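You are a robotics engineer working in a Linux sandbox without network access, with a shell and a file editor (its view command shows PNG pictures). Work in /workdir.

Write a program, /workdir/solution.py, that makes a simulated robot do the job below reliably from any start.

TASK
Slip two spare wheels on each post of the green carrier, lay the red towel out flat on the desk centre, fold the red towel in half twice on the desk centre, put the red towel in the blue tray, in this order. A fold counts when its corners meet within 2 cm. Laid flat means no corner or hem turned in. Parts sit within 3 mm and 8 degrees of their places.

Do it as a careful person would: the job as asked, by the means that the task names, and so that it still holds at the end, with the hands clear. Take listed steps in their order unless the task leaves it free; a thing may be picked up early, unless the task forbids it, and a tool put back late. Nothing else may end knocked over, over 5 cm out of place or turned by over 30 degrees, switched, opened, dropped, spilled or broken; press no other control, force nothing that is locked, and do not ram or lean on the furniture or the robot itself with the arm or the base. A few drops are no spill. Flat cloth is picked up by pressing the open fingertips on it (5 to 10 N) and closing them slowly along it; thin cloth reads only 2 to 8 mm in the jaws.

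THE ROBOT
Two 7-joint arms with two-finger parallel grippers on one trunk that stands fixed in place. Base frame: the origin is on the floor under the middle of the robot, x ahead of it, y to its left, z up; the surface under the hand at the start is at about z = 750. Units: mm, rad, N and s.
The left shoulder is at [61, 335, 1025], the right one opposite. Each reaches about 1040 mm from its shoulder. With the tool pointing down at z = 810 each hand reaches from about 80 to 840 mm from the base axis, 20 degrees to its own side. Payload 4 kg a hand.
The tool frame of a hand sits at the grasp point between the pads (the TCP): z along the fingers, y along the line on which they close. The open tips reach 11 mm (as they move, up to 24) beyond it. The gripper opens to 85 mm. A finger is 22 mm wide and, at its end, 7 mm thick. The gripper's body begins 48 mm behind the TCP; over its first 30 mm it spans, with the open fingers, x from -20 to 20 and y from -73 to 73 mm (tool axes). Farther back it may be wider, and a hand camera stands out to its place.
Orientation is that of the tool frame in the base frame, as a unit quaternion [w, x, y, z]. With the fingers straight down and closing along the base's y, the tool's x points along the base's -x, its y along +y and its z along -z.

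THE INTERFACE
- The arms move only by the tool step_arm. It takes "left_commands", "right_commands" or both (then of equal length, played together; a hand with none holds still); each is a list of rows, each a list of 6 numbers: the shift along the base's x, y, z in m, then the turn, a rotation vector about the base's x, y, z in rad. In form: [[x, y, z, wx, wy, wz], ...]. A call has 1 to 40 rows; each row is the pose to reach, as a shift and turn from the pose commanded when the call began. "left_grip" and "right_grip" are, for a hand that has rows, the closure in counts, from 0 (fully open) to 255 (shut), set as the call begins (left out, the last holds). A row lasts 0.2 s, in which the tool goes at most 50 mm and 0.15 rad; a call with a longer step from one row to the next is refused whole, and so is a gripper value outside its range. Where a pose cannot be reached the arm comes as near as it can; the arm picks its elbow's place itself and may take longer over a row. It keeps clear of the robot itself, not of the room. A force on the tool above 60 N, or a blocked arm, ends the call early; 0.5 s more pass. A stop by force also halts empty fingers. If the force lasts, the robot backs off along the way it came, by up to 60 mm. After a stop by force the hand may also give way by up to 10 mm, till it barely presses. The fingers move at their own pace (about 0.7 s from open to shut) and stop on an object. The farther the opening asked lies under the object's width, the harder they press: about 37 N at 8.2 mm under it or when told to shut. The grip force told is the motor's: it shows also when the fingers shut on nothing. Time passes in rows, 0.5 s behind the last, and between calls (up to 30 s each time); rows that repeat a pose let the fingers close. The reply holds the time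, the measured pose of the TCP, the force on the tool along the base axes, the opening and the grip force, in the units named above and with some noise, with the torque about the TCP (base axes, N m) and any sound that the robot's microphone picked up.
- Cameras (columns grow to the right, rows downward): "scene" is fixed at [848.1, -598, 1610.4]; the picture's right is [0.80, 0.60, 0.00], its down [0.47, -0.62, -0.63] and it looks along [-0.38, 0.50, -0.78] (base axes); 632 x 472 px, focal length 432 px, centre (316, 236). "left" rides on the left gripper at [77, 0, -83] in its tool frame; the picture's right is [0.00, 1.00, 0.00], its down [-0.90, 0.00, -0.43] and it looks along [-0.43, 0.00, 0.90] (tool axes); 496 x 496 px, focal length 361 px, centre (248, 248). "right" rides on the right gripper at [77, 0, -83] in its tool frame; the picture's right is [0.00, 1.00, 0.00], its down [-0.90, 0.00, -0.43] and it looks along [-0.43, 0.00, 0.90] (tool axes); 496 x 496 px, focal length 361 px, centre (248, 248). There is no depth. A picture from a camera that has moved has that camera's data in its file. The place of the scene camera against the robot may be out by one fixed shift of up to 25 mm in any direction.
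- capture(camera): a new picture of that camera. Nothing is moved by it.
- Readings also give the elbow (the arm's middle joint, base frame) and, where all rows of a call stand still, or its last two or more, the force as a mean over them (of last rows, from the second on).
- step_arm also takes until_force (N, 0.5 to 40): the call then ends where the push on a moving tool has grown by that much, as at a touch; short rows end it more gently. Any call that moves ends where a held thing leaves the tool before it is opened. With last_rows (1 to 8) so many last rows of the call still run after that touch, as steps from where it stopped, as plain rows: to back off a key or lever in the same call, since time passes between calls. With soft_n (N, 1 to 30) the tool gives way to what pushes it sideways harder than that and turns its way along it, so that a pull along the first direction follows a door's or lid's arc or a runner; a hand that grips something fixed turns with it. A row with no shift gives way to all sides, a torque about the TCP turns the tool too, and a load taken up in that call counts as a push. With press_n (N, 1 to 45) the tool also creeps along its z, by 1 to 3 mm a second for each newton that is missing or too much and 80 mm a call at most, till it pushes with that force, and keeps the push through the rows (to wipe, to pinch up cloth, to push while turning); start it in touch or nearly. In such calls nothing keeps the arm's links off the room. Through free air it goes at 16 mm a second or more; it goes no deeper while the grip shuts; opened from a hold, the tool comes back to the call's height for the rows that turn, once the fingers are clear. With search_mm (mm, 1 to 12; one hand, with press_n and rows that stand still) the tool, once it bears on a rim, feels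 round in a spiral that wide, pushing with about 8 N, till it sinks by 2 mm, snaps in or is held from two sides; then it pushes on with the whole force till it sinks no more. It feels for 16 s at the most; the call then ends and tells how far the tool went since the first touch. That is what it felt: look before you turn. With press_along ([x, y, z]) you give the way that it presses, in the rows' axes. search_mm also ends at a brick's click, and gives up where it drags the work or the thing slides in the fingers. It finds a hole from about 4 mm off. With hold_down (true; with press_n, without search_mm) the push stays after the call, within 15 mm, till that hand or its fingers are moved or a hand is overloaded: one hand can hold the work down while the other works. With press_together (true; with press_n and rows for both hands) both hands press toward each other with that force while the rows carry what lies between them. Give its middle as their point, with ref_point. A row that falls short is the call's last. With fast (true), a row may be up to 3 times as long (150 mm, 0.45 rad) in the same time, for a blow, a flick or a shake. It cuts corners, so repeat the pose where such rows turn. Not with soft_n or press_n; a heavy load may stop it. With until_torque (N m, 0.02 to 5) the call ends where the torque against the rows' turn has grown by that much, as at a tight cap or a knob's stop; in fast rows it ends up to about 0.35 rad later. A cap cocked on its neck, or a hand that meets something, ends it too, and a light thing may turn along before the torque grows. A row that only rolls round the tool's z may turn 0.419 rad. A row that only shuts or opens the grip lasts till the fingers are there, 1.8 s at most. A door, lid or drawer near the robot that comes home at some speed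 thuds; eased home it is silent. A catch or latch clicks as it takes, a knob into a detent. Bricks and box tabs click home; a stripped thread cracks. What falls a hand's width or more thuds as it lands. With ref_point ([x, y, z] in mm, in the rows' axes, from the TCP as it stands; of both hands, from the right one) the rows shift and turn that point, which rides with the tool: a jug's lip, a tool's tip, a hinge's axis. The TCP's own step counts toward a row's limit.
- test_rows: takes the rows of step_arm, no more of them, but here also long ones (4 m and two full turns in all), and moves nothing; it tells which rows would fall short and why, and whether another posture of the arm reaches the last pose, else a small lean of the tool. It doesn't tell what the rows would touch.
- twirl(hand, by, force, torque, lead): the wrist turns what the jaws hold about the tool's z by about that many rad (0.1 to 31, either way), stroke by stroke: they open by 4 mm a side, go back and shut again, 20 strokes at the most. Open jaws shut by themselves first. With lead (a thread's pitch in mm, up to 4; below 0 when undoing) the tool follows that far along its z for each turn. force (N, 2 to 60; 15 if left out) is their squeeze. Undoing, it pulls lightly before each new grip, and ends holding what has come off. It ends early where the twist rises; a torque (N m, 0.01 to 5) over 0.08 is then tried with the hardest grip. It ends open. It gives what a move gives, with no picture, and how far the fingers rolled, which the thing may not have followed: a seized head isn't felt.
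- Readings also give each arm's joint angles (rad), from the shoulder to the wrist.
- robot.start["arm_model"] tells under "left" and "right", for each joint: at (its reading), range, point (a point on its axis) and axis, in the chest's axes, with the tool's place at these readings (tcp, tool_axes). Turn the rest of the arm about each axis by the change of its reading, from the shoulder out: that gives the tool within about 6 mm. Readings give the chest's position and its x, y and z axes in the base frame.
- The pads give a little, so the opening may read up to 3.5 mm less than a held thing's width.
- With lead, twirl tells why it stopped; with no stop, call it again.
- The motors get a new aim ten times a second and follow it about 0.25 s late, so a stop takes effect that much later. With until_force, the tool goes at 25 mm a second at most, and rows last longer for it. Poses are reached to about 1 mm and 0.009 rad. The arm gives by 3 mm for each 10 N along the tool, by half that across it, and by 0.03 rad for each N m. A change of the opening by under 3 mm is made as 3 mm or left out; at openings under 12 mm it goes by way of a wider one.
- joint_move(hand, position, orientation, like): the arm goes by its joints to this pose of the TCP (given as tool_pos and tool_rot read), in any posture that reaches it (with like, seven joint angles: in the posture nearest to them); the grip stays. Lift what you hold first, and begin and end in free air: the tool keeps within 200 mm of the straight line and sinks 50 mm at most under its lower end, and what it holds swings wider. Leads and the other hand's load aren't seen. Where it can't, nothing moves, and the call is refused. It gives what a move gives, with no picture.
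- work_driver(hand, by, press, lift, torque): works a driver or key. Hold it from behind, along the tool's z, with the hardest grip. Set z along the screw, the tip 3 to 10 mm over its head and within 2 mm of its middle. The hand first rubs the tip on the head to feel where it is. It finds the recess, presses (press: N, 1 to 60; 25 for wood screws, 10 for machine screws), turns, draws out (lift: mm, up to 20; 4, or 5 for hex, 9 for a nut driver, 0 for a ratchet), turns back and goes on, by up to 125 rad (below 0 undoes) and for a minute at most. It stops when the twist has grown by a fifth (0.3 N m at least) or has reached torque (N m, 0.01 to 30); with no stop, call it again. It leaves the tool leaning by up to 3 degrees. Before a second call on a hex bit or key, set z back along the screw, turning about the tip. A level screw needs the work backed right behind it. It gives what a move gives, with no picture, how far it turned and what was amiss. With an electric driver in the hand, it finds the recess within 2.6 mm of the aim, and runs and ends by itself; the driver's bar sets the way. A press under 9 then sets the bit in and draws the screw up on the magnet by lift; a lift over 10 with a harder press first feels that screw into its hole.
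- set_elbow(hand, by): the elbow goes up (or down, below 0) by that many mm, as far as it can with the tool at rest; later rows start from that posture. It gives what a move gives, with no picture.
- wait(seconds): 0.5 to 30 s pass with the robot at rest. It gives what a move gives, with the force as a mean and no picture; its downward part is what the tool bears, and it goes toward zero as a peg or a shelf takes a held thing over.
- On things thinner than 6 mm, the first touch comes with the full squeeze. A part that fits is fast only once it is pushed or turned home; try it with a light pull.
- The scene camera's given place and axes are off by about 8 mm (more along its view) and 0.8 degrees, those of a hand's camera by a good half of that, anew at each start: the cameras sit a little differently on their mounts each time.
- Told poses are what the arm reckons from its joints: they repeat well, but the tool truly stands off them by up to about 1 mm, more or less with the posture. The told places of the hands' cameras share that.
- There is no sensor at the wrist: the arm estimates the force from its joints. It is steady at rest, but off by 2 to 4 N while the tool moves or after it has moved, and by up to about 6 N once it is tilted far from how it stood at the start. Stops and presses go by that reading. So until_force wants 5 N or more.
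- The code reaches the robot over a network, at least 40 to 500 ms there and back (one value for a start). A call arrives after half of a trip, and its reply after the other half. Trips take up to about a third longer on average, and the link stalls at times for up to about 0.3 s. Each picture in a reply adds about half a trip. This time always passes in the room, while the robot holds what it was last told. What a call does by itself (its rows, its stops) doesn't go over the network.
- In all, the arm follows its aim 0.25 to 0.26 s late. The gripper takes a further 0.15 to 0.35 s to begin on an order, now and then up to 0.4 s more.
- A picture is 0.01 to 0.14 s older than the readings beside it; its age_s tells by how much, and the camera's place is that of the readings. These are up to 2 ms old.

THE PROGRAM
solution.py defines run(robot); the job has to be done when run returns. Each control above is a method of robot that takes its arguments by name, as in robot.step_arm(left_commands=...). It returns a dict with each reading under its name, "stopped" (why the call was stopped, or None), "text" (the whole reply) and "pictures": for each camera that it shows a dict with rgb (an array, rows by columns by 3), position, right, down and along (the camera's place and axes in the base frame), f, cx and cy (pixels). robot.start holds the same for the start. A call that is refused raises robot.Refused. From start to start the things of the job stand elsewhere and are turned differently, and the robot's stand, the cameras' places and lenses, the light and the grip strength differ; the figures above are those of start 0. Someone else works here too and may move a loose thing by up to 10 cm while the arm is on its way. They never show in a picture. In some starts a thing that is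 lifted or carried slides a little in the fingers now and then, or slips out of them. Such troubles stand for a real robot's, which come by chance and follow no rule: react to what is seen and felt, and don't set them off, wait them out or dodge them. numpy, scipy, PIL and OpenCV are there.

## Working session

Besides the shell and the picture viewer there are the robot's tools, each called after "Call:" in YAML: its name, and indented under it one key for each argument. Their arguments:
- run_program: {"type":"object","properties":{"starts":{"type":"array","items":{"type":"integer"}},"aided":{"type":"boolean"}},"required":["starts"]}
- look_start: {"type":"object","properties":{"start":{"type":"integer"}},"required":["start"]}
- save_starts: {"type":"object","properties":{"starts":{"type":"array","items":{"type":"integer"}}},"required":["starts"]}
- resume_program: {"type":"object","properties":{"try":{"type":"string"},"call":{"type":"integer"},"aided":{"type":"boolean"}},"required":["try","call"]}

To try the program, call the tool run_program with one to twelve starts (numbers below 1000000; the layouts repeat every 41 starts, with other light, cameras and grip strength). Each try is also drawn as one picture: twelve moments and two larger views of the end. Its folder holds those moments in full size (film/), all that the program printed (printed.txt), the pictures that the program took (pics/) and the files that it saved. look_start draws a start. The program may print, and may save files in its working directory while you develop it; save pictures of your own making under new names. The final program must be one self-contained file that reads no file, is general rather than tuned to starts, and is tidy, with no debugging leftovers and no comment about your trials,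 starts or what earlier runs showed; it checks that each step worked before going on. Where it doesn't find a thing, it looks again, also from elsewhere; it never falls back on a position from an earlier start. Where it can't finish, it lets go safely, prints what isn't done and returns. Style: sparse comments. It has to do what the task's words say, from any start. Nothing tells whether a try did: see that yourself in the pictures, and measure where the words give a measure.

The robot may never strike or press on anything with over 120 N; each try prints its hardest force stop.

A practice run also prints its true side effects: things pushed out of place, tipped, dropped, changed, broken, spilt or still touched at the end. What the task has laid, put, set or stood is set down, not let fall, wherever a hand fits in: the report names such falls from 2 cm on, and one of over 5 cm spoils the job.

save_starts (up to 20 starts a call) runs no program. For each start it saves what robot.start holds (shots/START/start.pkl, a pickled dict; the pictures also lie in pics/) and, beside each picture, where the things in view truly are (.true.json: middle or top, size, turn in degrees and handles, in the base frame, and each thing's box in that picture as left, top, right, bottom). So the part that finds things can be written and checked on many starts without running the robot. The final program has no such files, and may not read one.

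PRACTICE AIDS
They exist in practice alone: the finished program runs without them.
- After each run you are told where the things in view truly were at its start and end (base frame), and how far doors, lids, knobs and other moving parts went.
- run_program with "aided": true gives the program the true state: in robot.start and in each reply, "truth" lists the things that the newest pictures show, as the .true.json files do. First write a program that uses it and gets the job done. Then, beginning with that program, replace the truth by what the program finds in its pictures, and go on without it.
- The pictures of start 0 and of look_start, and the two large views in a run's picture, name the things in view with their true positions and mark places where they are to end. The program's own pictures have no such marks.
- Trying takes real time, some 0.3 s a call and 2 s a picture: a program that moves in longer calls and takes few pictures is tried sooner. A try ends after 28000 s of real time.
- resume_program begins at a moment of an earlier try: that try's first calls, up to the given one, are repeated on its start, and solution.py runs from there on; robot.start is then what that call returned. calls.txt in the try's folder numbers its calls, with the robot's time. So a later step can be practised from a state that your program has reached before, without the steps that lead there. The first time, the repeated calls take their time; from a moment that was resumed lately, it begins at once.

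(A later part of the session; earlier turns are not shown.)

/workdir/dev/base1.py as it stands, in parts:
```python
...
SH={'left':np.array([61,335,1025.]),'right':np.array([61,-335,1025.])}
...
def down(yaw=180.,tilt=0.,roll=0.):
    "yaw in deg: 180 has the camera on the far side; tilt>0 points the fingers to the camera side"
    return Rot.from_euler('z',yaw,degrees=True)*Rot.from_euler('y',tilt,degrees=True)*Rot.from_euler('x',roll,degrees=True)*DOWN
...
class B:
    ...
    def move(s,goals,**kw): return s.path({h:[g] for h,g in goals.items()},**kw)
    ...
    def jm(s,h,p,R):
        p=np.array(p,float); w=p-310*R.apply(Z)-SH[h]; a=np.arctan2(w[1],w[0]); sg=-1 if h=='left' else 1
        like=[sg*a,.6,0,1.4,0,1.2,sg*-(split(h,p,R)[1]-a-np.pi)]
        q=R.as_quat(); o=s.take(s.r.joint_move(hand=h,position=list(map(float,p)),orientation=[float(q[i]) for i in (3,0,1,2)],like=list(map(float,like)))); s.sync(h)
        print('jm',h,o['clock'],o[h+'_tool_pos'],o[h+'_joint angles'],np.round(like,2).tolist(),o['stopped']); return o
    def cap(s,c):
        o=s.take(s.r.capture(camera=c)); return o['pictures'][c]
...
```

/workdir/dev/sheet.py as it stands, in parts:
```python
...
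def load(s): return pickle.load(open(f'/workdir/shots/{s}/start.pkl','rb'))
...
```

View /workdir/v/a.png

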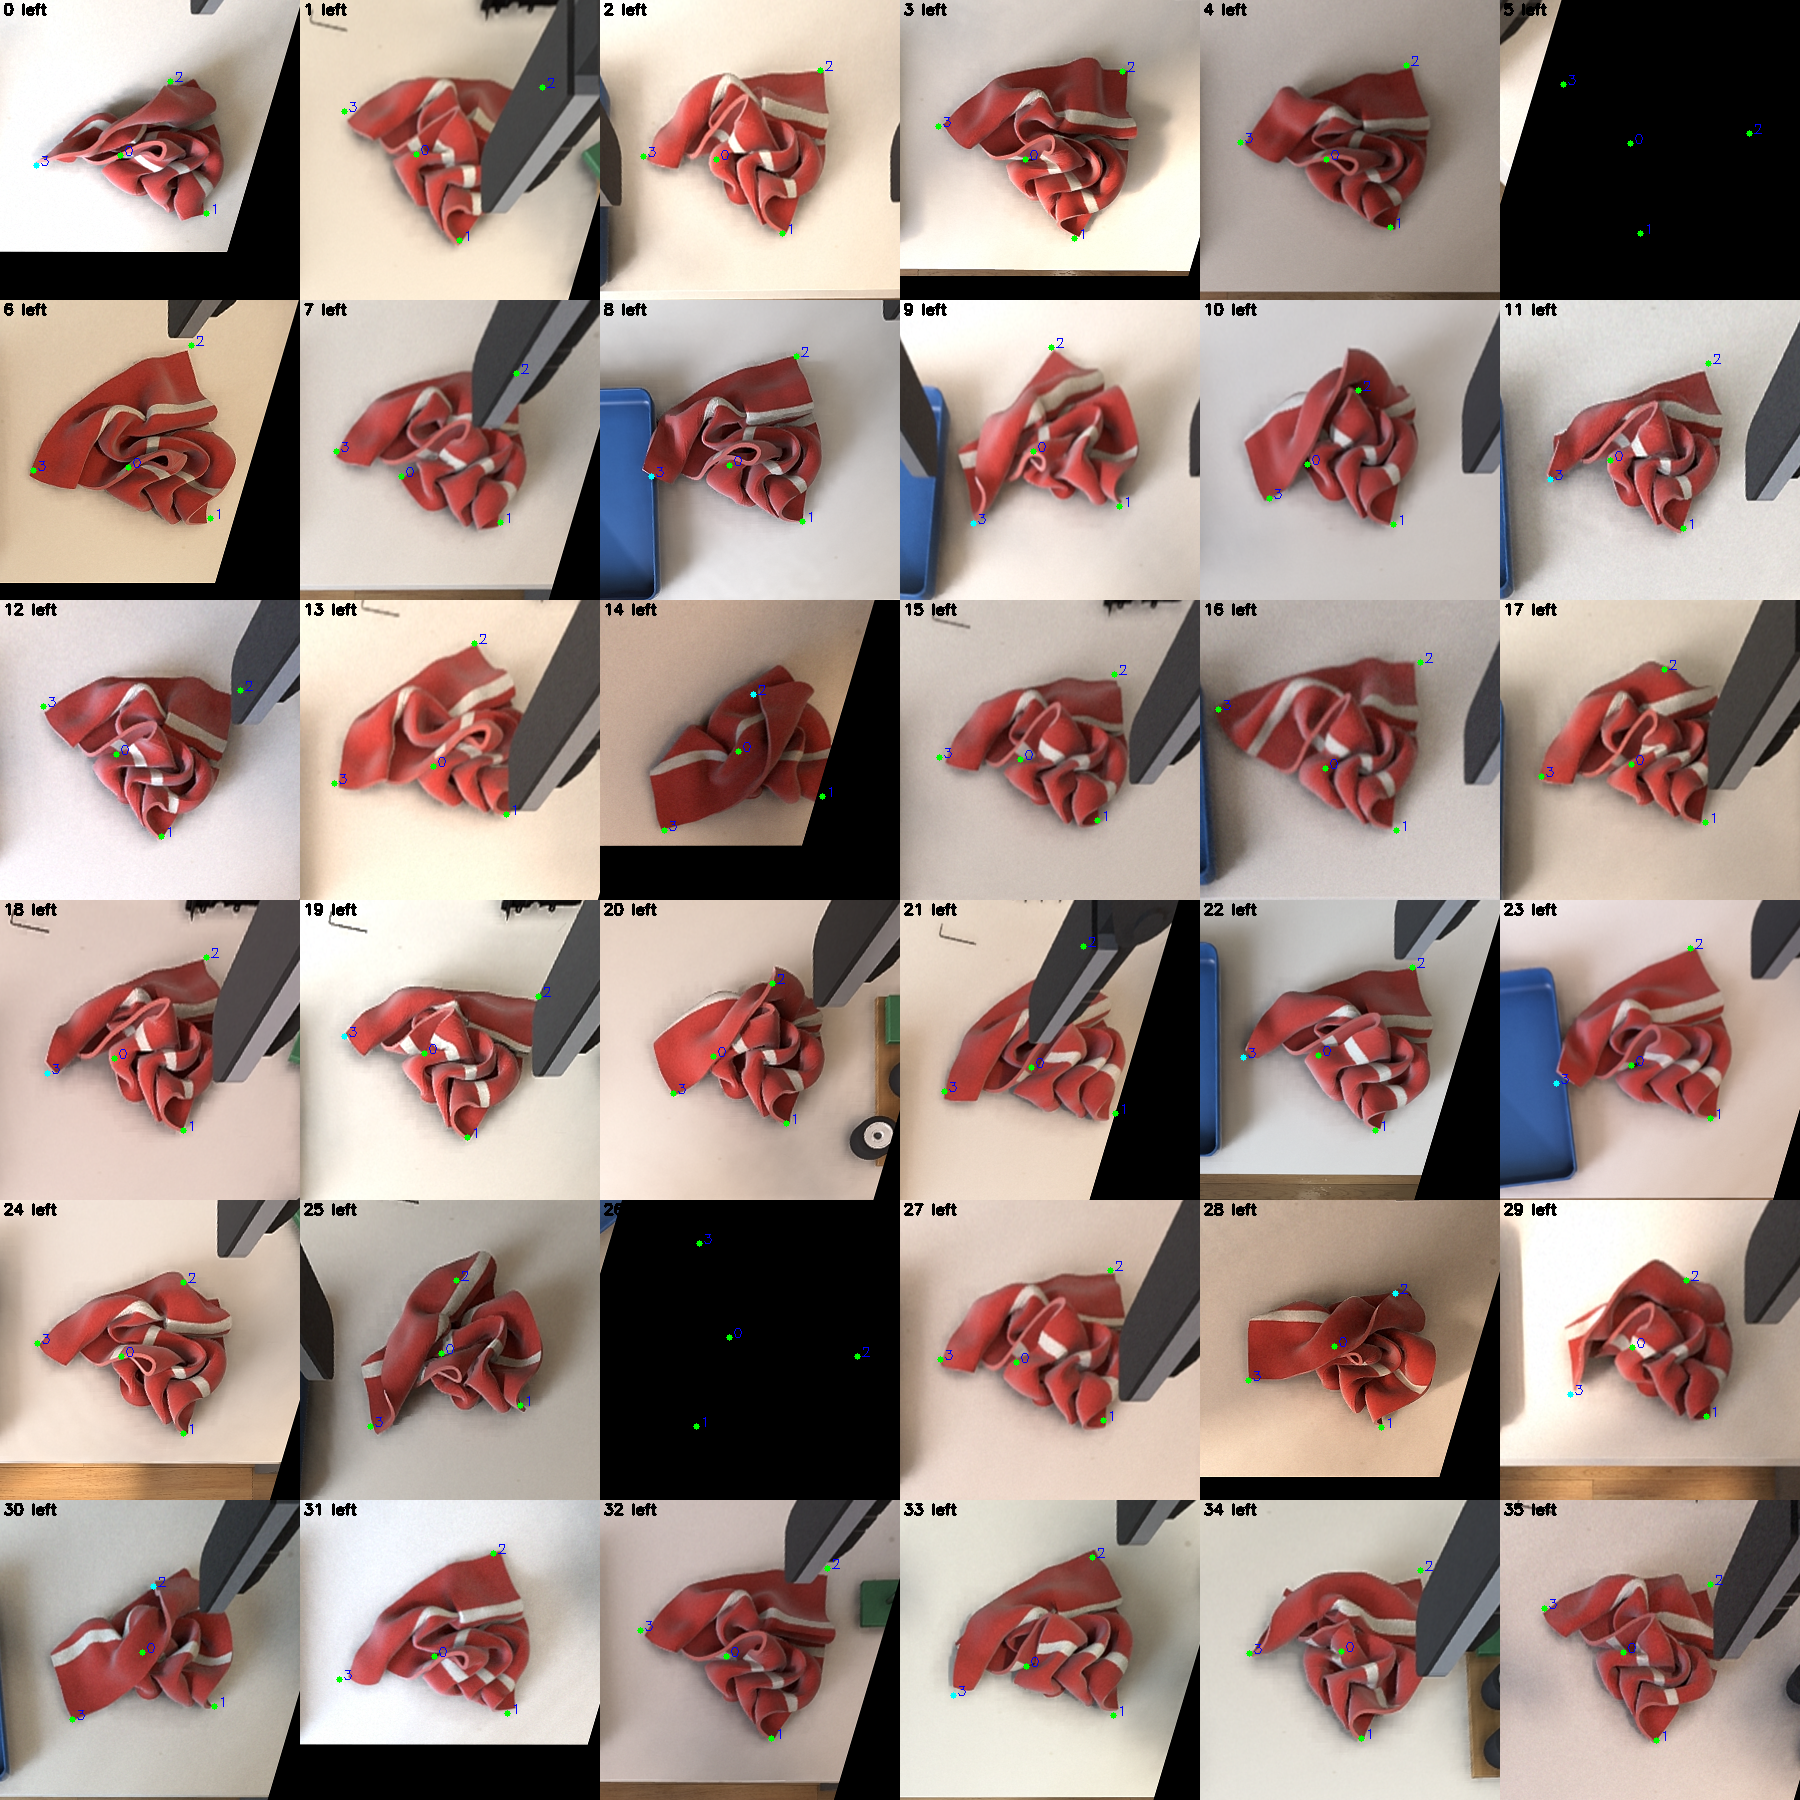

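```bash
cd /workdir && cat > dev/tab.py <<'EOF'
import json,numpy as np,sys
def things(s):
    D={}
    for c in ('scene','left','right'):
        for t in json.load(open(f'shots/{s}/pics/000_{c}.true.json'))['things']:
            D[(t['name'],tuple(t.get('centre') or t.get('top')))]=t
    return list(D.values())
if __name__=='__main__':
  for s in range(40):
    T=things(s)
    if s==1:
        for t in T:
            if any(k in t['name'] for k in('carrier','spare','tray','desk')): print(t)
    g=lambda n:[t for t in T if t['name']==n]
    o=g('desk centre')[0]; O=np.array(o.get('top') or o.get('centre'))
    c=g('green wheel carrier'); 
    print(s,O.astype(int).tolist(),'C',[(np.array(t['centre']).astype(int).tolist(),{k:v for k,v in t.items() if 'turn' in k or 'tilt' in k or 'yaw' in k}) for t in c],'W',[np.array(t['centre']).astype(int).tolist() for t in g('white-rimmed spare wheel')],'T',[np.array(t['top'][:2]).astype(int).tolist() for t in g('pit tray')])
EOF
python dev/tab.py
```

```text
0 [565, -40, 750] C [([576, -447, 787], {'yaw': -88.0, 'tilt': 3})] W [[487, -320, 768], [413, -393, 768], [582, -302, 768], [408, -278, 767]] T [[493, 338]]
{'name': 'green wheel carrier', 'centre': [729.0, -234.0, 787.0], 'size': [144.0, 60.0, 66.0], 'yaw': -57.0, 'tilt': 4, 'foot_top_z': [749.0, 824.0], 'box': [170, 296, 286, 387]}
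{'name': 'white-rimmed spare wheel', 'centre': [540.0, -177.0, 767.0], 'size': [50.0, 50.0, 24.0], 'yaw': 138.0, 'tilt': 13, 'foot_top_z': [747.0, 786.0], 'box': [251, 175, 301, 226]}
{'name': 'white-rimmed spare wheel', 'centre': [537.0, -307.0, 768.0], 'size': [50.0, 50.0, 24.0], 'yaw': -90.0, 'tilt': 0, 'foot_top_z': [756.0, 780.0], 'box': [127, 173, 179, 224]}
{'name': 'white-rimmed spare wheel', 'centre': [618.0, -205.0, 768.0], 'size': [50.0, 50.0, 24.0], 'yaw': 104.0, 'tilt': 0, 'foot_top_z': [756.0, 780.0], 'box': [228, 243, 272, 289]}
{'name': 'white-rimmed spare wheel', 'centre': [615.0, -307.0, 768.0], 'size': [50.0, 50.0, 24.0], 'yaw': -90.0, 'tilt': 0, 'foot_top_z': [756.0, 780.0], 'box': [137, 240, 184, 287]}
{'name': 'desk centre', 'top': [665.0, 60.0, 750.0], 'size': [470.0, 390.0], 'yaw': -90.0}
{'name': 'pit tray', 'top': [604.0, 414.0, 754.0], 'size': [194.0, 254.0], 'yaw': -87.0}
{'name': 'hub carrier', 'centre': [768.0, -364.0, 766.0], 'size': [20.0, 46.0, 33.0], 'yaw': -70.0, 'tilt': 0, 'foot_top_z': [750.0, 783.0], 'box': [123, 344, 142, 372]}
{'name': 'blue tray', 'centre': [604.0, 414.0, 765.0], 'size': [200.0, 260.0, 30.0], 'yaw': -87.0, 'tilt': 0, 'foot_top_z': [750.0, 780.0]}
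{'name': 'hub carrier', 'centre': [767.0, -411.0, 766.0], 'size': [20.0, 46.0, 33.0], 'yaw': -120.0, 'tilt': 0, 'foot_top_z': [750.0, 783.0]}
1 [665, 60, 750] C [([729, -234, 787], {'yaw': -57.0, 'tilt': 4})] W [[540, -177, 767], [537, -307, 768], [618, -205, 768], [615, -307, 768]] T [[604, 414]]
2 [665, -40, 750] C [([679, -324, 789], {'yaw': -80.0, 'tilt': 0})] W [[535, -349, 768], [528, -427, 768], [598, -295, 768], [612, -378, 768]] T [[595, 316]]
3 [615, -90, 750] C [([633, -436, 789], {'yaw': -86.0, 'tilt': 0})] W [[459, -388, 768], [483, -488, 768], [555, -399, 768], [561, -483, 768]] T [[550, 272]]
4 [615, -40, 750] C [([635, -366, 789], {'yaw': -89.0, 'tilt': 0})] W [[487, -287, 768], [460, -378, 768], [559, -326, 768], [561, -410, 768]] T [[547, 344]]
5 [513, -499, 750] C [([301, -746, 789], {'yaw': -135.0, 'tilt': 0})] W [[182, -586, 766], [163, -668, 768], [305, -629, 767], [218, -723, 768]] T [[708, -215]]
6 [565, 60, 750] C [([607, -226, 789], {'yaw': -83.0, 'tilt': 0})] W [[418, -258, 767], [467, -331, 766], [527, -193, 768], [537, -276, 768]] T [[506, 391]]
7 [665, 10, 750] C [([690, -315, 789], {'yaw': -90.0, 'tilt': 0})] W [[513, -225, 766], [537, -357, 768], [615, -273, 768], [615, -357, 768]] T [[602, 343]]
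8 [615, -40, 750] C [([640, -365, 789], {'yaw': -90.0, 'tilt': 0})] W [[497, -289, 768], [447, -412, 767], [565, -323, 768], [560, -453, 767]] T [[543, 249]]
9 [615, -40, 750] C [([640, -365, 789], {'yaw': -90.0, 'tilt': 0})] W [[461, -278, 767], [476, -356, 768], [560, -296, 768], [568, -422, 768]] T [[551, 281]]
10 [715, 60, 750] C [([730, -283, 789], {'yaw': -98.0, 'tilt': 0})] W [[578, -213, 768], [572, -332, 768], [652, -217, 768], [650, -315, 768]] T [[642, 421]]
11 [715, 60, 750] C [([769, -214, 788], {'yaw': 79.0, 'tilt': 1})] W [[561, -197, 768], [622, -340, 768], [545, -314, 766], [710, -351, 767]] T [[650, 399]]
12 [615, 60, 750] C [([663, -210, 788], {'yaw': -113.0, 'tilt': 2})] W [[449, -178, 766], [462, -277, 768], [563, -189, 768], [555, -304, 768]] T [[554, 423]]
13 [715, -40, 750] C [([769, -297, 788], {'yaw': 112.0, 'tilt': 2})] W [[567, -321, 767], [611, -387, 768], [680, -295, 768], [700, -425, 766]] T [[647, 303]]
14 [565, -40, 750] C [([609, -335, 789], {'yaw': -88.0, 'tilt': 0})] W [[419, -287, 767], [465, -424, 767], [533, -295, 768], [536, -379, 768]] T [[495, 305]]
15 [615, 110, 750] C [([675, -245, 787], {'yaw': -176.0, 'tilt': 2})] W [[493, -205, 768], [466, -285, 768], [565, -173, 768], [550, -301, 767]] T [[546, 437]]
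16 [715, 110, 750] C [([752, -170, 789], {'yaw': -80.0, 'tilt': 0})] W [[594, -154, 768], [613, -248, 768], [671, -141, 768], [685, -224, 768]] T [[650, 422]]
17 [715, 60, 750] C [([738, -264, 789], {'yaw': -89.0, 'tilt': 0})] W [[556, -266, 768], [586, -349, 768], [670, -233, 768], [664, -307, 768]] T [[653, 320]]
18 [665, 110, 750] C [([713, -185, 788], {'yaw': -111.0, 'tilt': 1})] W [[507, -128, 767], [495, -266, 766], [615, -173, 768], [615, -257, 768]] T [[600, 435]]
19 [665, 10, 750] C [([724, -284, 787], {'yaw': -63.0, 'tilt': 3})] W [[534, -290, 768], [537, -357, 768], [615, -273, 768], [611, -394, 768]] T [[610, 321]]
20 [565, -40, 750] C [([590, -365, 789], {'yaw': -90.0, 'tilt': 0})] W [[437, -273, 766], [435, -361, 768], [515, -323, 768], [515, -407, 768]] T [[506, 293]]
21 [615, -40, 750] C [([654, -297, 788], {'yaw': -102.0, 'tilt': 1})] W [[482, -291, 768], [486, -364, 768], [568, -303, 768], [563, -374, 768]] T [[555, 278]]
22 [615, 60, 750] C [([627, -230, 789], {'yaw': -79.0, 'tilt': 0})] W [[469, -217, 768], [485, -299, 768], [546, -202, 768], [562, -285, 768]] T [[562, 346]]
23 [565, -40, 750] C [([631, -349, 787], {'yaw': 45.0, 'tilt': 4})] W [[412, -274, 766], [434, -351, 768], [515, -323, 768], [515, -407, 768]] T [[502, 247]]Traceback (most recent call last):
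  File "/workdir/dev/tab.py", line 15, in <module>
    o=g('desk centre')[0]; O=np.array(o.get('top') or o.get('centre'))
      ~~~~~~~~~~~~~~~~^^^
IndexError: list index out of range
```

```bash
cd /workdir && cat > dev/e12.py <<'EOF'
def eye(h,target,dist,yaw,tilt):
    R=down(yaw,tilt); cam=np.array(target,float)-dist*R.apply([-.43,0,.903])
    return cam-R.apply([77,0,-83]),R
def run(robot):
    b=B(robot)
    T=robot.start['truth']
    W=np.mean([t['centre'] for t in T if t['name'] in('white-rimmed spare wheel','green wheel carrier')],0); W[2]=760
    tw=np.array([t['centre'] for t in T if t['name']=='red towel'][0],float); tw[2]=760
    def az(h,p): return np.degrees(np.arctan2(p[1]-SH[h][1],p[0]-SH[h][0]))
    a=az('right',W)
    b.jm('right',*eye('right',W,420,180+a,25)); b.cap('right')
    for d,y,t in((300,-70,25),(300,70,25),(260,0,50),(260,0,0)):
        b.move({'right':eye('right',W,d,180+a+y,t)},hold=2); b.cap('right')
    for t in T:
        if t['name']=='green wheel carrier': C=np.array(t['centre'],float); cy=t['yaw']
    for t in (25,50,0):
        b.move({'right':eye('right',C,220,180+a,t)},hold=2); b.cap('right')
    b.move({'right':eye('right',tw,480,180+az('right',tw),35)},hold=2); b.cap('right')
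    b.move({'right':eye('right',W,420,180+a,25)})
    L=tw+[-20,150,0]
    if L[1]>-200:
        a=az('left',L)
        b.jm('left',*eye('left',L,420,180+a,30)); b.cap('left')
        for d,y,t in((350,-70,25),(350,70,25),(300,0,55),(300,0,10)):
            b.move({'left':eye('left',L,d,180+a+y,t)},hold=2); b.cap('left')
EOF
sed -i 's/like=\[sg\*a,.6,0,1.4,0,1.2,sg\*-(split(h,p,R)\[1\]-a-np.pi)\]/like=[sg*a,.6,0,1.4,0,1.2,0]/' dev/base1.py
cat dev/base1.py dev/e12.py > solution.py
```

```text
(no output)
```

Call:
run_program:
  starts: [1,5,11,13,14,23]
  aided: true

```text
start 1: the program ran to its end; ended at 79 s after 29 calls; force stops 0; side effects: none; picture: runs/023_start1/film.png
truly, at the start (base frame, mm): green wheel carrier middle [729.0, -234.0, 787.0], turned -57.0 degrees; white-rimmed spare wheel middle [540.0, -177.0, 767.0], turned 138.0 degrees; white-rimmed spare wheel middle [537.0, -307.0, 768.0], turned -90.0 degrees; white-rimmed spare wheel middle [618.0, -205.0, 768.0], turned 104.0 degrees; white-rimmed spare wheel middle [615.0, -307.0, 768.0], turned -90.0 degrees; red towel middle [711.0, 15.0, 768.0], its own corners [[705.0, 59.0, 753.0], [593.0, 3.0, 758.0], [792.0, -105.0, 753.0], [761.0, 152.0, 753.0]], 33% lying open; desk centre top [665.0, 60.0, 750.0], turned -90.0 degrees; pit tray top [604.0, 414.0, 754.0], turned -87.0 degrees; small plywood board middle [615.0, -265.0, 753.0], turned -90.0 degrees; hub carrier middle [768.0, -364.0, 766.0], turned -70.0 degrees; blue tray middle [604.0, 414.0, 765.0], turned -87.0 degrees; hub carrier middle [767.0, -411.0, 766.0], turned -120.0 degrees
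truly, at the end (base frame, mm): green wheel carrier middle [729.0, -234.0, 787.0], turned -57.0 degrees; white-rimmed spare wheel middle [540.0, -177.0, 767.0], turned 138.0 degrees; white-rimmed spare wheel middle [537.0, -307.0, 768.0], turned -90.0 degrees; white-rimmed spare wheel middle [618.0, -205.0, 768.0], turned 104.0 degrees; white-rimmed spare wheel middle [615.0, -307.0, 768.0], turned -90.0 degrees; red towel middle [711.0, 15.0, 768.0], its own corners [[705.0, 59.0, 753.0], [593.0, 3.0, 758.0], [792.0, -105.0, 753.0], [761.0, 152.0, 753.0]], 33% lying open; desk centre top [665.0, 60.0, 750.0], turned -90.0 degrees; pit tray top [604.0, 414.0, 754.0], turned -87.0 degrees; 2 mm black hex key middle [900.0, 175.0, 751.0], turned -102.0 degrees; small plywood board middle [615.0, -265.0, 753.0], turned -90.0 degrees; small screwdriver middle [835.0, 414.0, 758.0], turned 7.0 degrees; blue tray middle [604.0, 414.0, 765.0], turned -87.0 degrees; drive cup middle [1004.0, 232.0, 756.0], turned 47.0 degrees; wheel nut middle [765.0, -365.0, 780.0], turned -70.0 degrees; right suspension arm middle [1042.0, 119.0, 779.0], turned to -0.0 degrees (shut 0.0, open 22.0); gearbox cover middle [938.0, -82.0, 761.0], turned 176.0 degrees
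truly, parts that move: tester knob turns from 0 (shut) to 135 (open) degrees: 45 at the start, 45 to 45 on the way, 45 at the end; right suspension arm turns from 0 (shut) to 22 (open) degrees: -0 at the start, -0 to -0 on the way, -0 at the end
jm right 8.6 [576.4, -251.4, 1072.0] [-0.101, 0.23, -0.314, 1.616, 0.112, 0.871, -0.079] [0.16, 0.6, 0.0, 1.4, 0.0, 1.2, 0.0] None
move 2s clk 13.2 err 0.7  ('r', [592.0, -217.2, 952.0], [1.7, 0.1, 0.8], 85.2)
move 4s clk 20.4 err 0.8  ('r', [602.0, -277.0, 952.5], [0.0, -0.4, 1.3], 85.2)
move 4s clk 28.0 err 2.8  ('r', [517.8, -260.6, 885.0], [-1.2, 0.6, 0.3], 85.2)
move 2s clk 31.7 err 1.1  ('r', [642.4, -239.4, 912.0], [0.6, 0.5, 0.5], 85.2)
move 2s clk 34.6 err 0.5  ('r', [696.6, -239.0, 899.7], [-0.6, -0.1, -0.5], 85.2)
move 2s clk 37.7 err 0.6  ('r', [653.1, -246.2, 875.2], [-1.0, 0.4, 0.6], 85.2)
move 4s clk 41.7 err 0.7  ('r', [746.9, -230.8, 902.9], [0.7, -0.2, 1.6], 85.2)
move 2s clk 45.6 err 1.1  ('r', [627.8, -29.9, 1122.3], [0.2, 0.3, 0.4], 85.2)
move 1s clk 48.6 err 1.2  ('r', [576.2, -251.1, 1073.3], [0.3, 0.6, 0.5], 85.2)
jm left 56.6 [635.2, 180.1, 1068.3] [0.539, 0.342, 0.408, 1.524, -0.241, 0.791, 0.206] [0.26, 0.6, 0.0, 1.4, 0.0, 1.2, 0.0] None
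move 3s clk 61.5 err 0.7  ('l', [687.7, 196.9, 1002.0], [-0.9, -2.0, -0.1], 85.2)
move 4s clk 68.5 err 0.6  ('l', [672.2, 138.6, 1002.4], [0.0, 0.3, -1.3], 85.2)
move 3s clk 73.8 err 0.9  ('l', [570.5, 197.8, 910.1], [1.0, -5.8, 0.5], 85.2)
move 2s clk 77.9 err 0.7  ('l', [708.2, 160.1, 954.0], [-1.3, 0.5, 0.4], 85.2)

start 5: the program ran to its end; ended at 34 s after 19 calls; force stops 0; side effects: none; picture: runs/023_start5/film.png
truly, at the start (base frame, mm): green wheel carrier middle [301.0, -746.0, 789.0], turned -135.0 degrees; white-rimmed spare wheel middle [182.0, -586.0, 766.0], turned -162.0 degrees; white-rimmed spare wheel middle [163.0, -668.0, 768.0], turned -135.0 degrees; white-rimmed spare wheel middle [305.0, -629.0, 767.0], turned 136.0 degrees; white-rimmed spare wheel middle [218.0, -723.0, 768.0], turned -135.0 degrees; red towel middle [459.0, -464.0, 769.0], its own corners [[468.0, -439.0, 753.0], [350.0, -452.0, 753.0], [481.0, -593.0, 753.0], [544.0, -352.0, 753.0]], 29% lying open; desk centre top [513.0, -499.0, 750.0], turned -135.0 degrees; pit tray top [708.0, -215.0, 754.0], turned -135.0 degrees; small plywood board middle [247.0, -693.0, 753.0], turned -135.0 degrees; wheel nut middle [283.0, -870.0, 780.0], turned -115.0 degrees; wheel nut middle [251.0, -902.0, 780.0], turned -165.0 degrees; hub carrier middle [285.0, -871.0, 766.0], turned -115.0 degrees; hub carrier middle [252.0, -904.0, 766.0], turned -165.0 degrees; model shock absorber middle [213.0, -942.0, 757.0], turned -135.0 degrees; drive shaft middle [380.0, -861.0, 753.0], turned -139.0 degrees
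truly, at the end (base frame, mm): green wheel carrier middle [301.0, -746.0, 789.0], turned -135.0 degrees; white-rimmed spare wheel middle [182.0, -586.0, 766.0], turned -162.0 degrees; white-rimmed spare wheel middle [163.0, -668.0, 768.0], turned -135.0 degrees; white-rimmed spare wheel middle [305.0, -629.0, 767.0], turned 136.0 degrees; white-rimmed spare wheel middle [218.0, -723.0, 768.0], turned -135.0 degrees; red towel middle [459.0, -464.0, 769.0], its own corners [[468.0, -439.0, 753.0], [350.0, -452.0, 753.0], [481.0, -593.0, 753.0], [544.0, -352.0, 753.0]], 29% lying open; desk centre top [513.0, -499.0, 750.0], turned -135.0 degrees; pit tray top [708.0, -215.0, 754.0], turned -135.0 degrees; small plywood board middle [247.0, -693.0, 753.0], turned -135.0 degrees; wheel nut middle [283.0, -870.0, 780.0], turned -115.0 degrees; wheel nut middle [251.0, -902.0, 780.0], turned -165.0 degrees; hub carrier middle [285.0, -871.0, 766.0], turned -115.0 degrees; hub carrier middle [252.0, -904.0, 766.0], turned -165.0 degrees; drive shaft middle [380.0, -861.0, 753.0], turned -139.0 degrees; drive shaft middle [396.0, -877.0, 753.0], turned -129.0 degrees; model shock absorber middle [213.0, -942.0, 757.0], turned -135.0 degrees
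truly, parts that move: tester switch slides from 0 (shut) to 10 (open) mm: 0 at the start, 0 to 0 on the way, 0 at the end
jm right 6.1 [219.8, -642.0, 1072.6] [-1.134, -0.199, -0.021, 2.04, -0.017, 0.862, 0.03] [-1.1, 0.6, 0.0, 1.4, 0.0, 1.2, 0.0] None
move 2s clk 9.8 err 0.5  ('r', [255.8, -647.1, 952.0], [0.2, -0.6, 1.2], 85.2)
move 4s clk 15.9 err 1.2  ('r', [201.5, -675.6, 952.1], [-0.5, -0.5, 0.2], 85.2)
move 2s clk 19.1 err 51.8  ('r', [195.2, -628.0, 915.4], [1.0, -2.7, -0.8], 85.2)
   SHORT ['right hand out of reach, approached as far as the arm can: row 10 (row 10: joint 4 at its end (1 is at the shoulder); short by 10.0 mm and 0.105 rad)', "right joints allow a turn about the tool's z of: [4.887, -3.84]"] [([-2.674, 0.288, -1.377, 2.525, -0.367, 0.08, 1.183], [-45.9, -372.0, 1430.0])]
move 2s clk 22.2 err 0.6  ('r', [249.6, -700.8, 911.6], [-1.3, 1.4, -0.4], 85.2)
move 1s clk 24.1 err 0.6  ('r', [285.9, -716.5, 901.8], [0.0, -1.2, -1.4], 85.2)
move 1s clk 25.9 err 21.0  ('r', [274.3, -693.6, 886.9], [0.9, -2.2, -1.3], 85.2)
   SHORT ['right hand out of reach, approached as far as the arm can: row 3 (row 3: joint 4 at its end (1 is at the shoulder); short by 9.0 mm and 0.07 rad)', "right joints allow a turn about the tool's z of: [4.189, -3.665]"] [([-0.681, 0.323, 0.396, 2.531, 0.197, -0.389, -0.286], [162.1, -419.9, 1423.0])]
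move 2s clk 28.5 err 1.0  ('r', [309.0, -762.2, 905.5], [0.0, 1.1, -0.6], 85.2)
move 2s clk 31.8 err 0.9  ('r', [368.8, -434.7, 1122.2], [-0.5, -2.5, -1.9], 85.2)
move 2s clk 34.3 err 1.4  ('r', [219.4, -643.6, 1073.3], [0.4, 0.1, -0.9], 85.2)

start 11: the program ran to its end; ended at 64 s after 29 calls; force stops 0; side effects: none; picture: runs/023_start11/film.png
truly, at the start (base frame, mm): green wheel carrier middle [769.0, -214.0, 788.0], turned 79.0 degrees; white-rimmed spare wheel middle [561.0, -197.0, 768.0], turned -163.0 degrees; white-rimmed spare wheel middle [622.0, -340.0, 768.0], turned 87.0 degrees; white-rimmed spare wheel middle [545.0, -314.0, 766.0], turned -134.0 degrees; white-rimmed spare wheel middle [710.0, -351.0, 767.0], turned -69.0 degrees; red towel middle [713.0, 117.0, 769.0], its own corners [[699.0, 169.0, 753.0], [611.0, 73.0, 757.0], [826.0, 41.0, 753.0], [675.0, 247.0, 773.0]], 27% lying open; desk centre top [715.0, 60.0, 750.0], turned -90.0 degrees; pit tray top [650.0, 399.0, 754.0], turned -87.0 degrees; small plywood board middle [665.0, -265.0, 753.0], turned -90.0 degrees
truly, at the end (base frame, mm): green wheel carrier middle [769.0, -214.0, 788.0], turned 79.0 degrees; white-rimmed spare wheel middle [561.0, -197.0, 768.0], turned -163.0 degrees; white-rimmed spare wheel middle [622.0, -340.0, 768.0], turned 87.0 degrees; white-rimmed spare wheel middle [545.0, -314.0, 766.0], turned -134.0 degrees; white-rimmed spare wheel middle [710.0, -351.0, 767.0], turned -69.0 degrees; red towel middle [713.0, 117.0, 769.0], its own corners [[699.0, 169.0, 753.0], [611.0, 73.0, 757.0], [826.0, 41.0, 753.0], [675.0, 247.0, 773.0]], 27% lying open; desk centre top [715.0, 60.0, 750.0], turned -90.0 degrees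; pit tray top [650.0, 399.0, 754.0], turned -87.0 degrees; blue tray middle [650.0, 399.0, 765.0], turned -87.0 degrees; small screwdriver middle [886.0, 414.0, 758.0], turned 7.0 degrees; small plywood board middle [665.0, -265.0, 753.0], turned -90.0 degrees; wheel nut middle [815.0, -365.0, 780.0], turned -70.0 degrees; wheel nut middle [815.0, -410.0, 780.0], turned -120.0 degrees; hub carrier middle [818.0, -364.0, 766.0], turned -70.0 degrees; hub carrier middle [817.0, -412.0, 766.0], turned -120.0 degrees; drive shaft middle [878.0, -290.0, 753.0], turned -94.0 degrees
truly, parts that move: tester switch slides from 0 (shut) to 10 (open) mm: 0 at the start, 0 to 0 on the way, 0 at the end; shock absorber rod slides from 0 (shut) to 11 (open) mm: -0 at the start, -0 to -0 on the way, -0 at the end
jm right 8.3 [610.1, -285.8, 1072.2] [-0.15, 0.298, -0.304, 1.529, 0.131, 0.894, -0.093] [0.09, 0.6, 0.0, 1.4, 0.0, 1.2, 0.0] None
move 3s clk 12.0 err 0.2  ('r', [627.8, -254.1, 952.2], [-0.3, 0.2, -2.9], 85.2)
move 7s clk 18.1 err 0.7  ('r', [633.3, -315.0, 952.5], [-1.3, 0.3, -0.7], 85.2)
move 4s clk 22.4 err 0.4  ('r', [547.6, -291.7, 884.4], [-1.1, -0.2, -1.0], 85.2)
move 3s clk 25.6 err 0.5  ('r', [676.1, -280.6, 911.9], [-1.2, -0.2, -1.1], 85.2)
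move 2s clk 27.5 err 0.2  ('r', [736.2, -217.1, 900.4], [-1.2, -1.2, -2.9], 85.2)
move 1s clk 29.6 err 0.6  ('r', [692.0, -221.3, 876.2], [-0.8, 0.1, -1.9], 85.2)
move 2s clk 33.0 err 7.0  ('r', [780.0, -213.2, 901.4], [0.3, 0.2, -0.4], 85.2)
move 2s clk 36.6 err 7.2  ('r', [627.9, 61.9, 1120.0], [-1.8, 0.0, 0.0], 85.2)
move 2s clk 39.1 err 6.5  ('r', [603.9, -287.2, 1071.2], [-0.6, 0.1, -1.5], 85.2)
jm left 46.7 [634.6, 273.1, 1068.0] [0.384, 0.3, 0.394, 1.583, -0.22, 0.768, 0.195] [0.11, 0.6, 0.0, 1.4, 0.0, 1.2, 0.0] None
move 4s clk 50.6 err 0.9  ('l', [685.9, 298.6, 1002.4], [-1.9, -0.7, 0.5], 85.2)
move 5s clk 56.7 err 0.7  ('l', [678.8, 238.5, 1002.9], [-0.9, -0.6, -0.5], 85.2)
move 4s clk 61.0 err 0.8  ('l', [570.2, 280.5, 910.9], [-2.3, 0.8, -1.2], 85.2)
move 4s clk 64.1 err 1.1  ('l', [712.3, 265.3, 954.7], [-1.7, 0.0, -0.2], 85.2)

start 13: the program ran to its end; ended at 72 s after 29 calls; force stops 0; side effects: none; picture: runs/023_start13/film.png
truly, at the start (base frame, mm): green wheel carrier middle [769.0, -297.0, 788.0], turned 112.0 degrees; white-rimmed spare wheel middle [567.0, -321.0, 767.0], turned -154.0 degrees; white-rimmed spare wheel middle [611.0, -387.0, 768.0], turned -84.0 degrees; white-rimmed spare wheel middle [680.0, -295.0, 768.0], turned -84.0 degrees; white-rimmed spare wheel middle [700.0, -425.0, 766.0], turned 30.0 degrees; red towel middle [754.0, -16.0, 768.0], its own corners [[733.0, 6.0, 753.0], [670.0, -90.0, 756.0], [893.0, -48.0, 753.0], [710.0, 134.0, 753.0]], 34% lying open; desk centre top [715.0, -40.0, 750.0], turned -90.0 degrees; pit tray top [647.0, 303.0, 754.0], turned -89.0 degrees; small plywood board middle [684.0, -337.0, 753.0], turned -84.0 degrees; blue tray middle [647.0, 303.0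, 765.0], turned -89.0 degrees
truly, at the end (base frame, mm): green wheel carrier middle [769.0, -297.0, 788.0], turned 112.0 degrees; white-rimmed spare wheel middle [567.0, -321.0, 767.0], turned -154.0 degrees; white-rimmed spare wheel middle [611.0, -387.0, 768.0], turned -84.0 degrees; white-rimmed spare wheel middle [680.0, -295.0, 768.0], turned -84.0 degrees; white-rimmed spare wheel middle [700.0, -425.0, 766.0], turned 30.0 degrees; red towel middle [754.0, -16.0, 768.0], its own corners [[733.0, 6.0, 753.0], [670.0, -90.0, 756.0], [893.0, -48.0, 753.0], [710.0, 134.0, 753.0]], 34% lying open; desk centre top [715.0, -40.0, 750.0], turned -90.0 degrees; pit tray top [647.0, 303.0, 754.0], turned -89.0 degrees; blue tray middle [647.0, 303.0, 765.0], turned -89.0 degrees; 2 mm black hex key middle [950.0, 75.0, 751.0], turned -102.0 degrees; small screwdriver middle [885.0, 314.0, 758.0], turned 7.0 degrees; 3 mm silver hex key middle [862.0, 359.0, 751.0], turned -10.0 degrees; thread lock tube middle [979.0, 238.0, 756.0], turned 39.0 degrees; small plywood board middle [684.0, -337.0, 753.0], turned -84.0 degrees; cocktail stick middle [1023.0, 242.0, 751.0], turned -18.0 degrees; drive cup middle [1054.0, 132.0, 756.0], turned 47.0 degrees
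jm right 7.8 [633.5, -344.5, 1072.2] [0.096, 0.33, 0.183, 1.468, -0.105, 0.918, 0.094] [-0.02, 0.6, 0.0, 1.4, 0.0, 1.2, 0.0] None
move 3s clk 11.9 err 0.6  ('r', [655.4, -314.4, 952.5], [-0.7, -0.6, 0.5], 85.0)
move 4s clk 18.3 err 0.6  ('r', [654.2, -375.4, 952.7], [1.2, -0.1, 0.3], 85.0)
move 3s clk 22.9 err 1.3  ('r', [572.7, -343.1, 884.7], [-1.8, 0.8, -0.3], 85.0)
move 3s clk 27.7 err 1.2  ('r', [701.4, -345.6, 911.6], [2.1, -0.2, -1.6], 85.0)
move 2s clk 29.9 err 0.9  ('r', [736.9, -296.7, 899.9], [-1.3, -1.0, -0.9], 85.0)
move 2s clk 32.4 err 0.7  ('r', [692.3, -295.9, 876.1], [-2.3, -1.1, -0.4], 85.0)
move 3s clk 35.8 err 3.8  ('r', [782.9, -297.7, 902.8], [1.8, -1.1, 0.6], 85.0)
move 3s clk 39.5 err 4.2  ('r', [663.7, -56.0, 1120.1], [-1.0, -2.0, 0.6], 85.0)
move 3s clk 42.9 err 4.1  ('r', [630.2, -343.7, 1071.1], [-0.3, 0.4, 0.8], 85.0)
jm left 51.3 [677.5, 151.0, 1068.6] [0.113, 0.464, -0.267, 1.332, 0.18, 0.841, -0.112] [0.29, 0.6, 0.0, 1.4, 0.0, 1.2, 0.0] None
move 3s clk 55.5 err 0.6  ('l', [732.6, 165.9, 1002.0], [-1.9, 2.7, 0.5], 85.0)
move 6s clk 61.9 err 0.7  ('l', [715.7, 108.4, 1002.3], [-1.0, 0.4, 1.4], 85.0)
move 3s clk 66.6 err 1.0  ('l', [616.0, 169.0, 910.4], [-1.5, 2.6, 0.5], 85.0)
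move 3s clk 71.3 err 0.5  ('l', [751.9, 128.8, 953.6], [0.9, 1.7, -0.6], 85.0)

start 14: the program ran to its end; ended at 65 s after 29 calls; force stops 0; side effects: none; picture: runs/023_start14/film.png
truly, at the start (base frame, mm): green wheel carrier middle [609.0, -335.0, 789.0], turned -88.0 degrees; white-rimmed spare wheel middle [419.0, -287.0, 767.0], turned 102.0 degrees; white-rimmed spare wheel middle [465.0, -424.0, 767.0], turned -58.0 degrees; white-rimmed spare wheel middle [533.0, -295.0, 768.0], turned -88.0 degrees; white-rimmed spare wheel middle [536.0, -379.0, 768.0], turned -88.0 degrees; red towel middle [526.0, -107.0, 774.0], its own corners [[524.0, -92.0, 753.0], [466.0, -201.0, 759.0], [598.0, -111.0, 781.0], [421.0, 4.0, 753.0]], 27% lying open; desk centre top [565.0, -40.0, 750.0], turned -90.0 degrees; pit tray top [495.0, 305.0, 754.0], turned -93.0 degrees; small plywood board middle [534.0, -337.0, 753.0], turned -88.0 degrees; wheel nut middle [665.0, -465.0, 780.0], turned -70.0 degrees; wheel nut middle [665.0, -510.0, 780.0], turned -120.0 degrees; hub carrier middle [668.0, -464.0, 766.0], turned -70.0 degrees; hub carrier middle [667.0, -511.0, 766.0], turned -120.0 degrees; drive shaft middle [728.0, -390.0, 753.0], turned -94.0 degrees; model shock absorber middle [667.0, -565.0, 757.0], turned -90.0 degrees; shock absorber rod middle [692.0, -565.0, 757.0], slid to -0.0 (shut 0.0, open 11.0)
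truly, at the end (base frame, mm): green wheel carrier middle [609.0, -335.0, 789.0], turned -88.0 degrees; white-rimmed spare wheel middle [419.0, -287.0, 767.0], turned 102.0 degrees; white-rimmed spare wheel middle [465.0, -424.0, 767.0], turned -58.0 degrees; white-rimmed spare wheel middle [533.0, -295.0, 768.0], turned -88.0 degrees; white-rimmed spare wheel middle [536.0, -379.0, 768.0], turned -88.0 degrees; red towel middle [526.0, -107.0, 774.0], its own corners [[524.0, -92.0, 753.0], [466.0, -201.0, 759.0], [598.0, -111.0, 781.0], [421.0, 4.0, 753.0]], 27% lying open; desk centre top [565.0, -40.0, 750.0], turned -90.0 degrees; pit tray top [495.0, 305.0, 754.0], turned -93.0 degrees; small plywood board middle [534.0, -337.0, 753.0], turned -88.0 degrees; blue tray middle [495.0, 305.0, 765.0], turned -93.0 degrees; 2 mm black hex key middle [800.0, 75.0, 751.0], turned -102.0 degrees; wheel nut middle [665.0, -465.0, 780.0], turned -70.0 degrees; wheel nut middle [665.0, -510.0, 780.0], turned -120.0 degrees; small screwdriver middle [735.0, 314.0, 758.0], turned 7.0 degrees; hub carrier middle [668.0, -464.0, 766.0], turned -70.0 degrees; hub carrier middle [667.0, -511.0, 766.0], turned -120.0 degrees
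truly, parts that move: shock absorber rod slides from 0 (shut) to 11 (open) mm: -0 at the start, -0 to -0 on the way, -0 at the end
jm right 8.5 [481.3, -343.6, 1072.1] [-0.108, -0.021, -0.063, 1.89, -0.019, 0.838, 0.033] [-0.02, 0.6, 0.0, 1.4, 0.0, 1.2, 0.0] None
move 4s clk 12.2 err 0.6  ('r', [501.8, -313.5, 952.8], [-0.2, 1.4, 0.5], 85.2)
move 6s clk 18.3 err 0.6  ('r', [500.5, -373.6, 952.4], [-1.5, -0.2, -2.3], 85.2)
move 3s clk 21.4 err 33.2  ('r', [443.0, -351.5, 904.6], [-0.2, 2.6, -2.7], 85.2)
   SHORT ['right hand out of reach, approached as far as the arm can: row 12 (row 12: joint 4 at its end (1 is at the shoulder); short by 6.0 mm and 0.07 rad)', "right joints allow a turn about the tool's z of: [4.887, -3.142]"] [([-1.124, 0.387, -1.066, 2.534, -0.445, -0.26, 1.023], [118.1, -472.0, 1417.0])]
move 3s clk 24.5 err 0.4  ('r', [547.0, -345.0, 912.0], [-1.1, 1.0, 1.0], 85.2)
move 2s clk 26.3 err 0.6  ('r', [576.3, -334.7, 901.7], [-1.2, 1.7, -2.2], 85.2)
move 1s clk 28.6 err 0.5  ('r', [531.9, -333.8, 877.1], [-2.4, 3.1, -2.5], 85.2)
move 2s clk 31.7 err 0.8  ('r', [626.8, -335.8, 905.3], [-0.2, 0.6, 0.7], 85.2)
move 2s clk 34.6 err 1.1  ('r', [440.8, -149.6, 1122.1], [-1.2, 2.5, -1.9], 85.2)
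move 1s clk 36.6 err 1.1  ('r', [481.7, -344.1, 1072.9], [-1.8, 2.7, -2.1], 85.2)
jm left 44.4 [457.3, 75.5, 1068.4] [0.211, 0.066, -0.37, 1.864, 0.03, 0.691, -0.014] [0.58, 0.6, 0.0, 1.4, 0.0, 1.2, 0.0] None
move 2s clk 48.3 err 0.7  ('l', [512.8, 73.7, 1002.0], [-0.1, 1.0, -1.1], 85.2)
move 3s clk 54.4 err 0.7  ('l', [480.5, 23.2, 1002.3], [0.5, 0.7, -0.9], 85.2)
move 3s clk 59.6 err 28.9  ('l', [417.0, 94.0, 928.4], [-0.7, 0.7, -0.7], 85.2)
   SHORT ['left hand out of reach, approached as far as the arm can: row 14 (row 14: joint 4 at its end (1 is at the shoulder); short by 10.0 mm and 0.087 rad)', "left joints allow a turn about the tool's z of: [5.934, -0.873]"] [([0.272, 0.264, -0.499, 2.532, 2.532, 0.513, -2.829], [163.8, 306.9, 1432.0])]
move 3s clk 65.1 err 0.2  ('l', [521.5, 32.6, 954.1], [-0.2, -0.2, -1.5], 85.2)

start 23: the program ran to its end; ended at 64 s after 29 calls; force stops 0; side effects: none; picture: runs/023_start23/film.png
truly, at the start (base frame, mm): green wheel carrier middle [631.0, -349.0, 787.0], turned 45.0 degrees; white-rimmed spare wheel middle [412.0, -274.0, 766.0], turned 106.0 degrees; white-rimmed spare wheel middle [434.0, -351.0, 768.0], turned 68.0 degrees; white-rimmed spare wheel middle [515.0, -323.0, 768.0], turned -90.0 degrees; white-rimmed spare wheel middle [515.0, -407.0, 768.0], turned -90.0 degrees; red towel middle [553.0, 34.0, 768.0], its own corners [[533.0, 58.0, 753.0], [464.0, -45.0, 756.0], [685.0, -19.0, 753.0], [510.0, 155.0, 791.0]], 30% lying open; desk centre top [565.0, -40.0, 750.0], turned -90.0 degrees; pit tray top [502.0, 247.0, 754.0], turned -83.0 degrees; blue tray middle [502.0, 247.0, 765.0], turned -83.0 degrees; small plywood board middle [515.0, -365.0, 753.0], turned -90.0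 degrees; wheel nut middle [665.0, -465.0, 780.0], turned -70.0 degrees; small screwdriver middle [735.0, 314.0, 758.0], turned 7.0 degrees; hub carrier middle [668.0, -464.0, 766.0], turned -70.0 degrees; wheel nut middle [665.0, -510.0, 780.0], turned -120.0 degrees; 2 mm black hex key middle [800.0, 75.0, 751.0], turned -102.0 degrees
truly, at the end (base frame, mm): green wheel carrier middle [631.0, -349.0, 787.0], turned 45.0 degrees; white-rimmed spare wheel middle [412.0, -274.0, 766.0], turned 106.0 degrees; white-rimmed spare wheel middle [434.0, -351.0, 768.0], turned 68.0 degrees; white-rimmed spare wheel middle [515.0, -323.0, 768.0], turned -90.0 degrees; white-rimmed spare wheel middle [515.0, -407.0, 768.0], turned -90.0 degrees; red towel middle [553.0, 34.0, 768.0], its own corners [[533.0, 58.0, 753.0], [464.0, -45.0, 756.0], [685.0, -19.0, 753.0], [510.0, 155.0, 791.0]], 30% lying open; desk centre top [565.0, -40.0, 750.0], turned -90.0 degrees; pit tray top [502.0, 247.0, 754.0], turned -83.0 degrees; blue tray middle [502.0, 247.0, 765.0], turned -83.0 degrees; small screwdriver middle [735.0, 314.0, 758.0], turned 7.0 degrees; small plywood board middle [515.0, -365.0, 753.0], turned -90.0 degrees; 2 mm black hex key middle [800.0, 75.0, 751.0], turned -102.0 degrees; wheel nut middle [665.0, -465.0, 780.0], turned -70.0 degrees; wheel nut middle [665.0, -510.0, 780.0], turned -120.0 degrees; hub carrier middle [668.0, -464.0, 766.0], turned -70.0 degrees; drive cup middle [904.0, 132.0, 756.0], turned 47.0 degrees
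truly, parts that move: tester knob turns from 0 (shut) to 135 (open) degrees: 45 at the start, 45 to 45 on the way, 45 at the end
jm right 7.8 [469.6, -340.2, 1072.5] [-0.307, -0.047, -0.253, 1.913, -0.042, 0.838, 0.056] [-0.01, 0.6, 0.0, 1.4, 0.0, 1.2, 0.0] None
move 5s clk 11.4 err 0.7  ('r', [491.3, -310.2, 951.8], [-1.0, 1.1, -0.8], 85.2)
move 8s clk 17.5 err 0.7  ('r', [490.6, -370.9, 952.1], [1.3, -1.1, -0.4], 85.2)
move 5s clk 20.5 err 37.3  ('r', [435.2, -350.1, 906.8], [1.2, -0.3, 0.7], 85.2)
   SHORT ['right hand out of reach, approached as far as the arm can: row 12 (row 12: joint 4 at its end (1 is at the shoulder); short by 9.0 mm and 0.105 rad)', "right joints allow a turn about the tool's z of: [4.887, -3.316]"] [([-1.098, 0.307, -0.976, 2.527, -0.051, -0.171, 0.668], [107.9, -443.1, 1426.9])]
move 2s clk 23.1 err 0.6  ('r', [536.0, -341.7, 911.4], [0.4, -0.6, -0.6], 85.2)
move 2s clk 25.0 err 0.2  ('r', [598.0, -348.5, 899.4], [0.6, -0.3, -0.1], 85.2)
move 2s clk 27.1 err 0.6  ('r', [553.9, -348.5, 874.6], [0.9, -0.2, 1.0], 85.2)
move 2s clk 30.2 err 0.5  ('r', [648.5, -349.7, 902.4], [-0.3, 0.2, -1.8], 85.2)
move 3s clk 33.4 err 0.7  ('r', [476.4, -23.0, 1121.7], [1.5, 0.1, 0.0], 85.2)
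move 2s clk 36.0 err 1.0  ('r', [469.9, -341.3, 1071.9], [0.4, -0.1, -0.8], 85.2)
jm left 43.5 [477.3, 201.6, 1068.2] [-0.033, -0.023, -0.312, 1.946, -0.033, 0.696, 0.051] [0.31, 0.6, 0.0, 1.4, 0.0, 1.2, 0.0] None
move 4s clk 47.4 err 0.4  ('l', [531.8, 216.2, 1002.3], [0.1, -0.8, 0.4], 85.2)
move 6s clk 53.5 err 0.4  ('l', [513.2, 158.9, 1002.5], [-0.8, 0.3, 0.0], 85.2)
move 3s clk 57.9 err 41.0  ('l', [442.3, 204.9, 935.6], [0.1, -1.8, -0.1], 85.2)
   SHORT ['left hand out of reach, approached as far as the arm can: row 12 (row 12: joint 4 at its end (1 is at the shoulder); short by 4.0 mm and 0.035 rad)', "left joints allow a turn about the tool's z of: [5.76, -0.349]"] [([0.358, 0.131, -0.138, 2.529, 2.327, 0.333, -2.789], [112.9, 316.0, 1442.1])]
move 6s clk 64.0 err 0.3  ('l', [550.6, 178.2, 954.3], [-0.4, -0.3, -0.9], 85.2)
```

```bash
cd /workdir; ls -la --time-style=full-iso runs | tail -8
```

```text
drwxr-xr-x  4 agent agent 4096 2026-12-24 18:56:45.312722894 +0000 021_start2
drwxr-xr-x  4 agent agent 4096 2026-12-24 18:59:57.476730999 +0000 022_start2
drwxr-xr-x  4 agent agent 4096 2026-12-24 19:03:57.612741127 +0000 023_start1
drwxr-xr-x  4 agent agent 4096 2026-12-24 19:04:18.032741989 +0000 023_start11
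drwxr-xr-x  4 agent agent 4096 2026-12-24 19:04:05.232741449 +0000 023_start13
drwxr-xr-x  4 agent agent 4096 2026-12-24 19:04:10.308741663 +0000 023_start14
drwxr-xr-x  4 agent agent 4096 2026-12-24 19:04:14.232741828 +0000 023_start23
drwxr-xr-x  4 agent agent 4096 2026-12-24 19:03:25.796739785 +0000 023_start5
```

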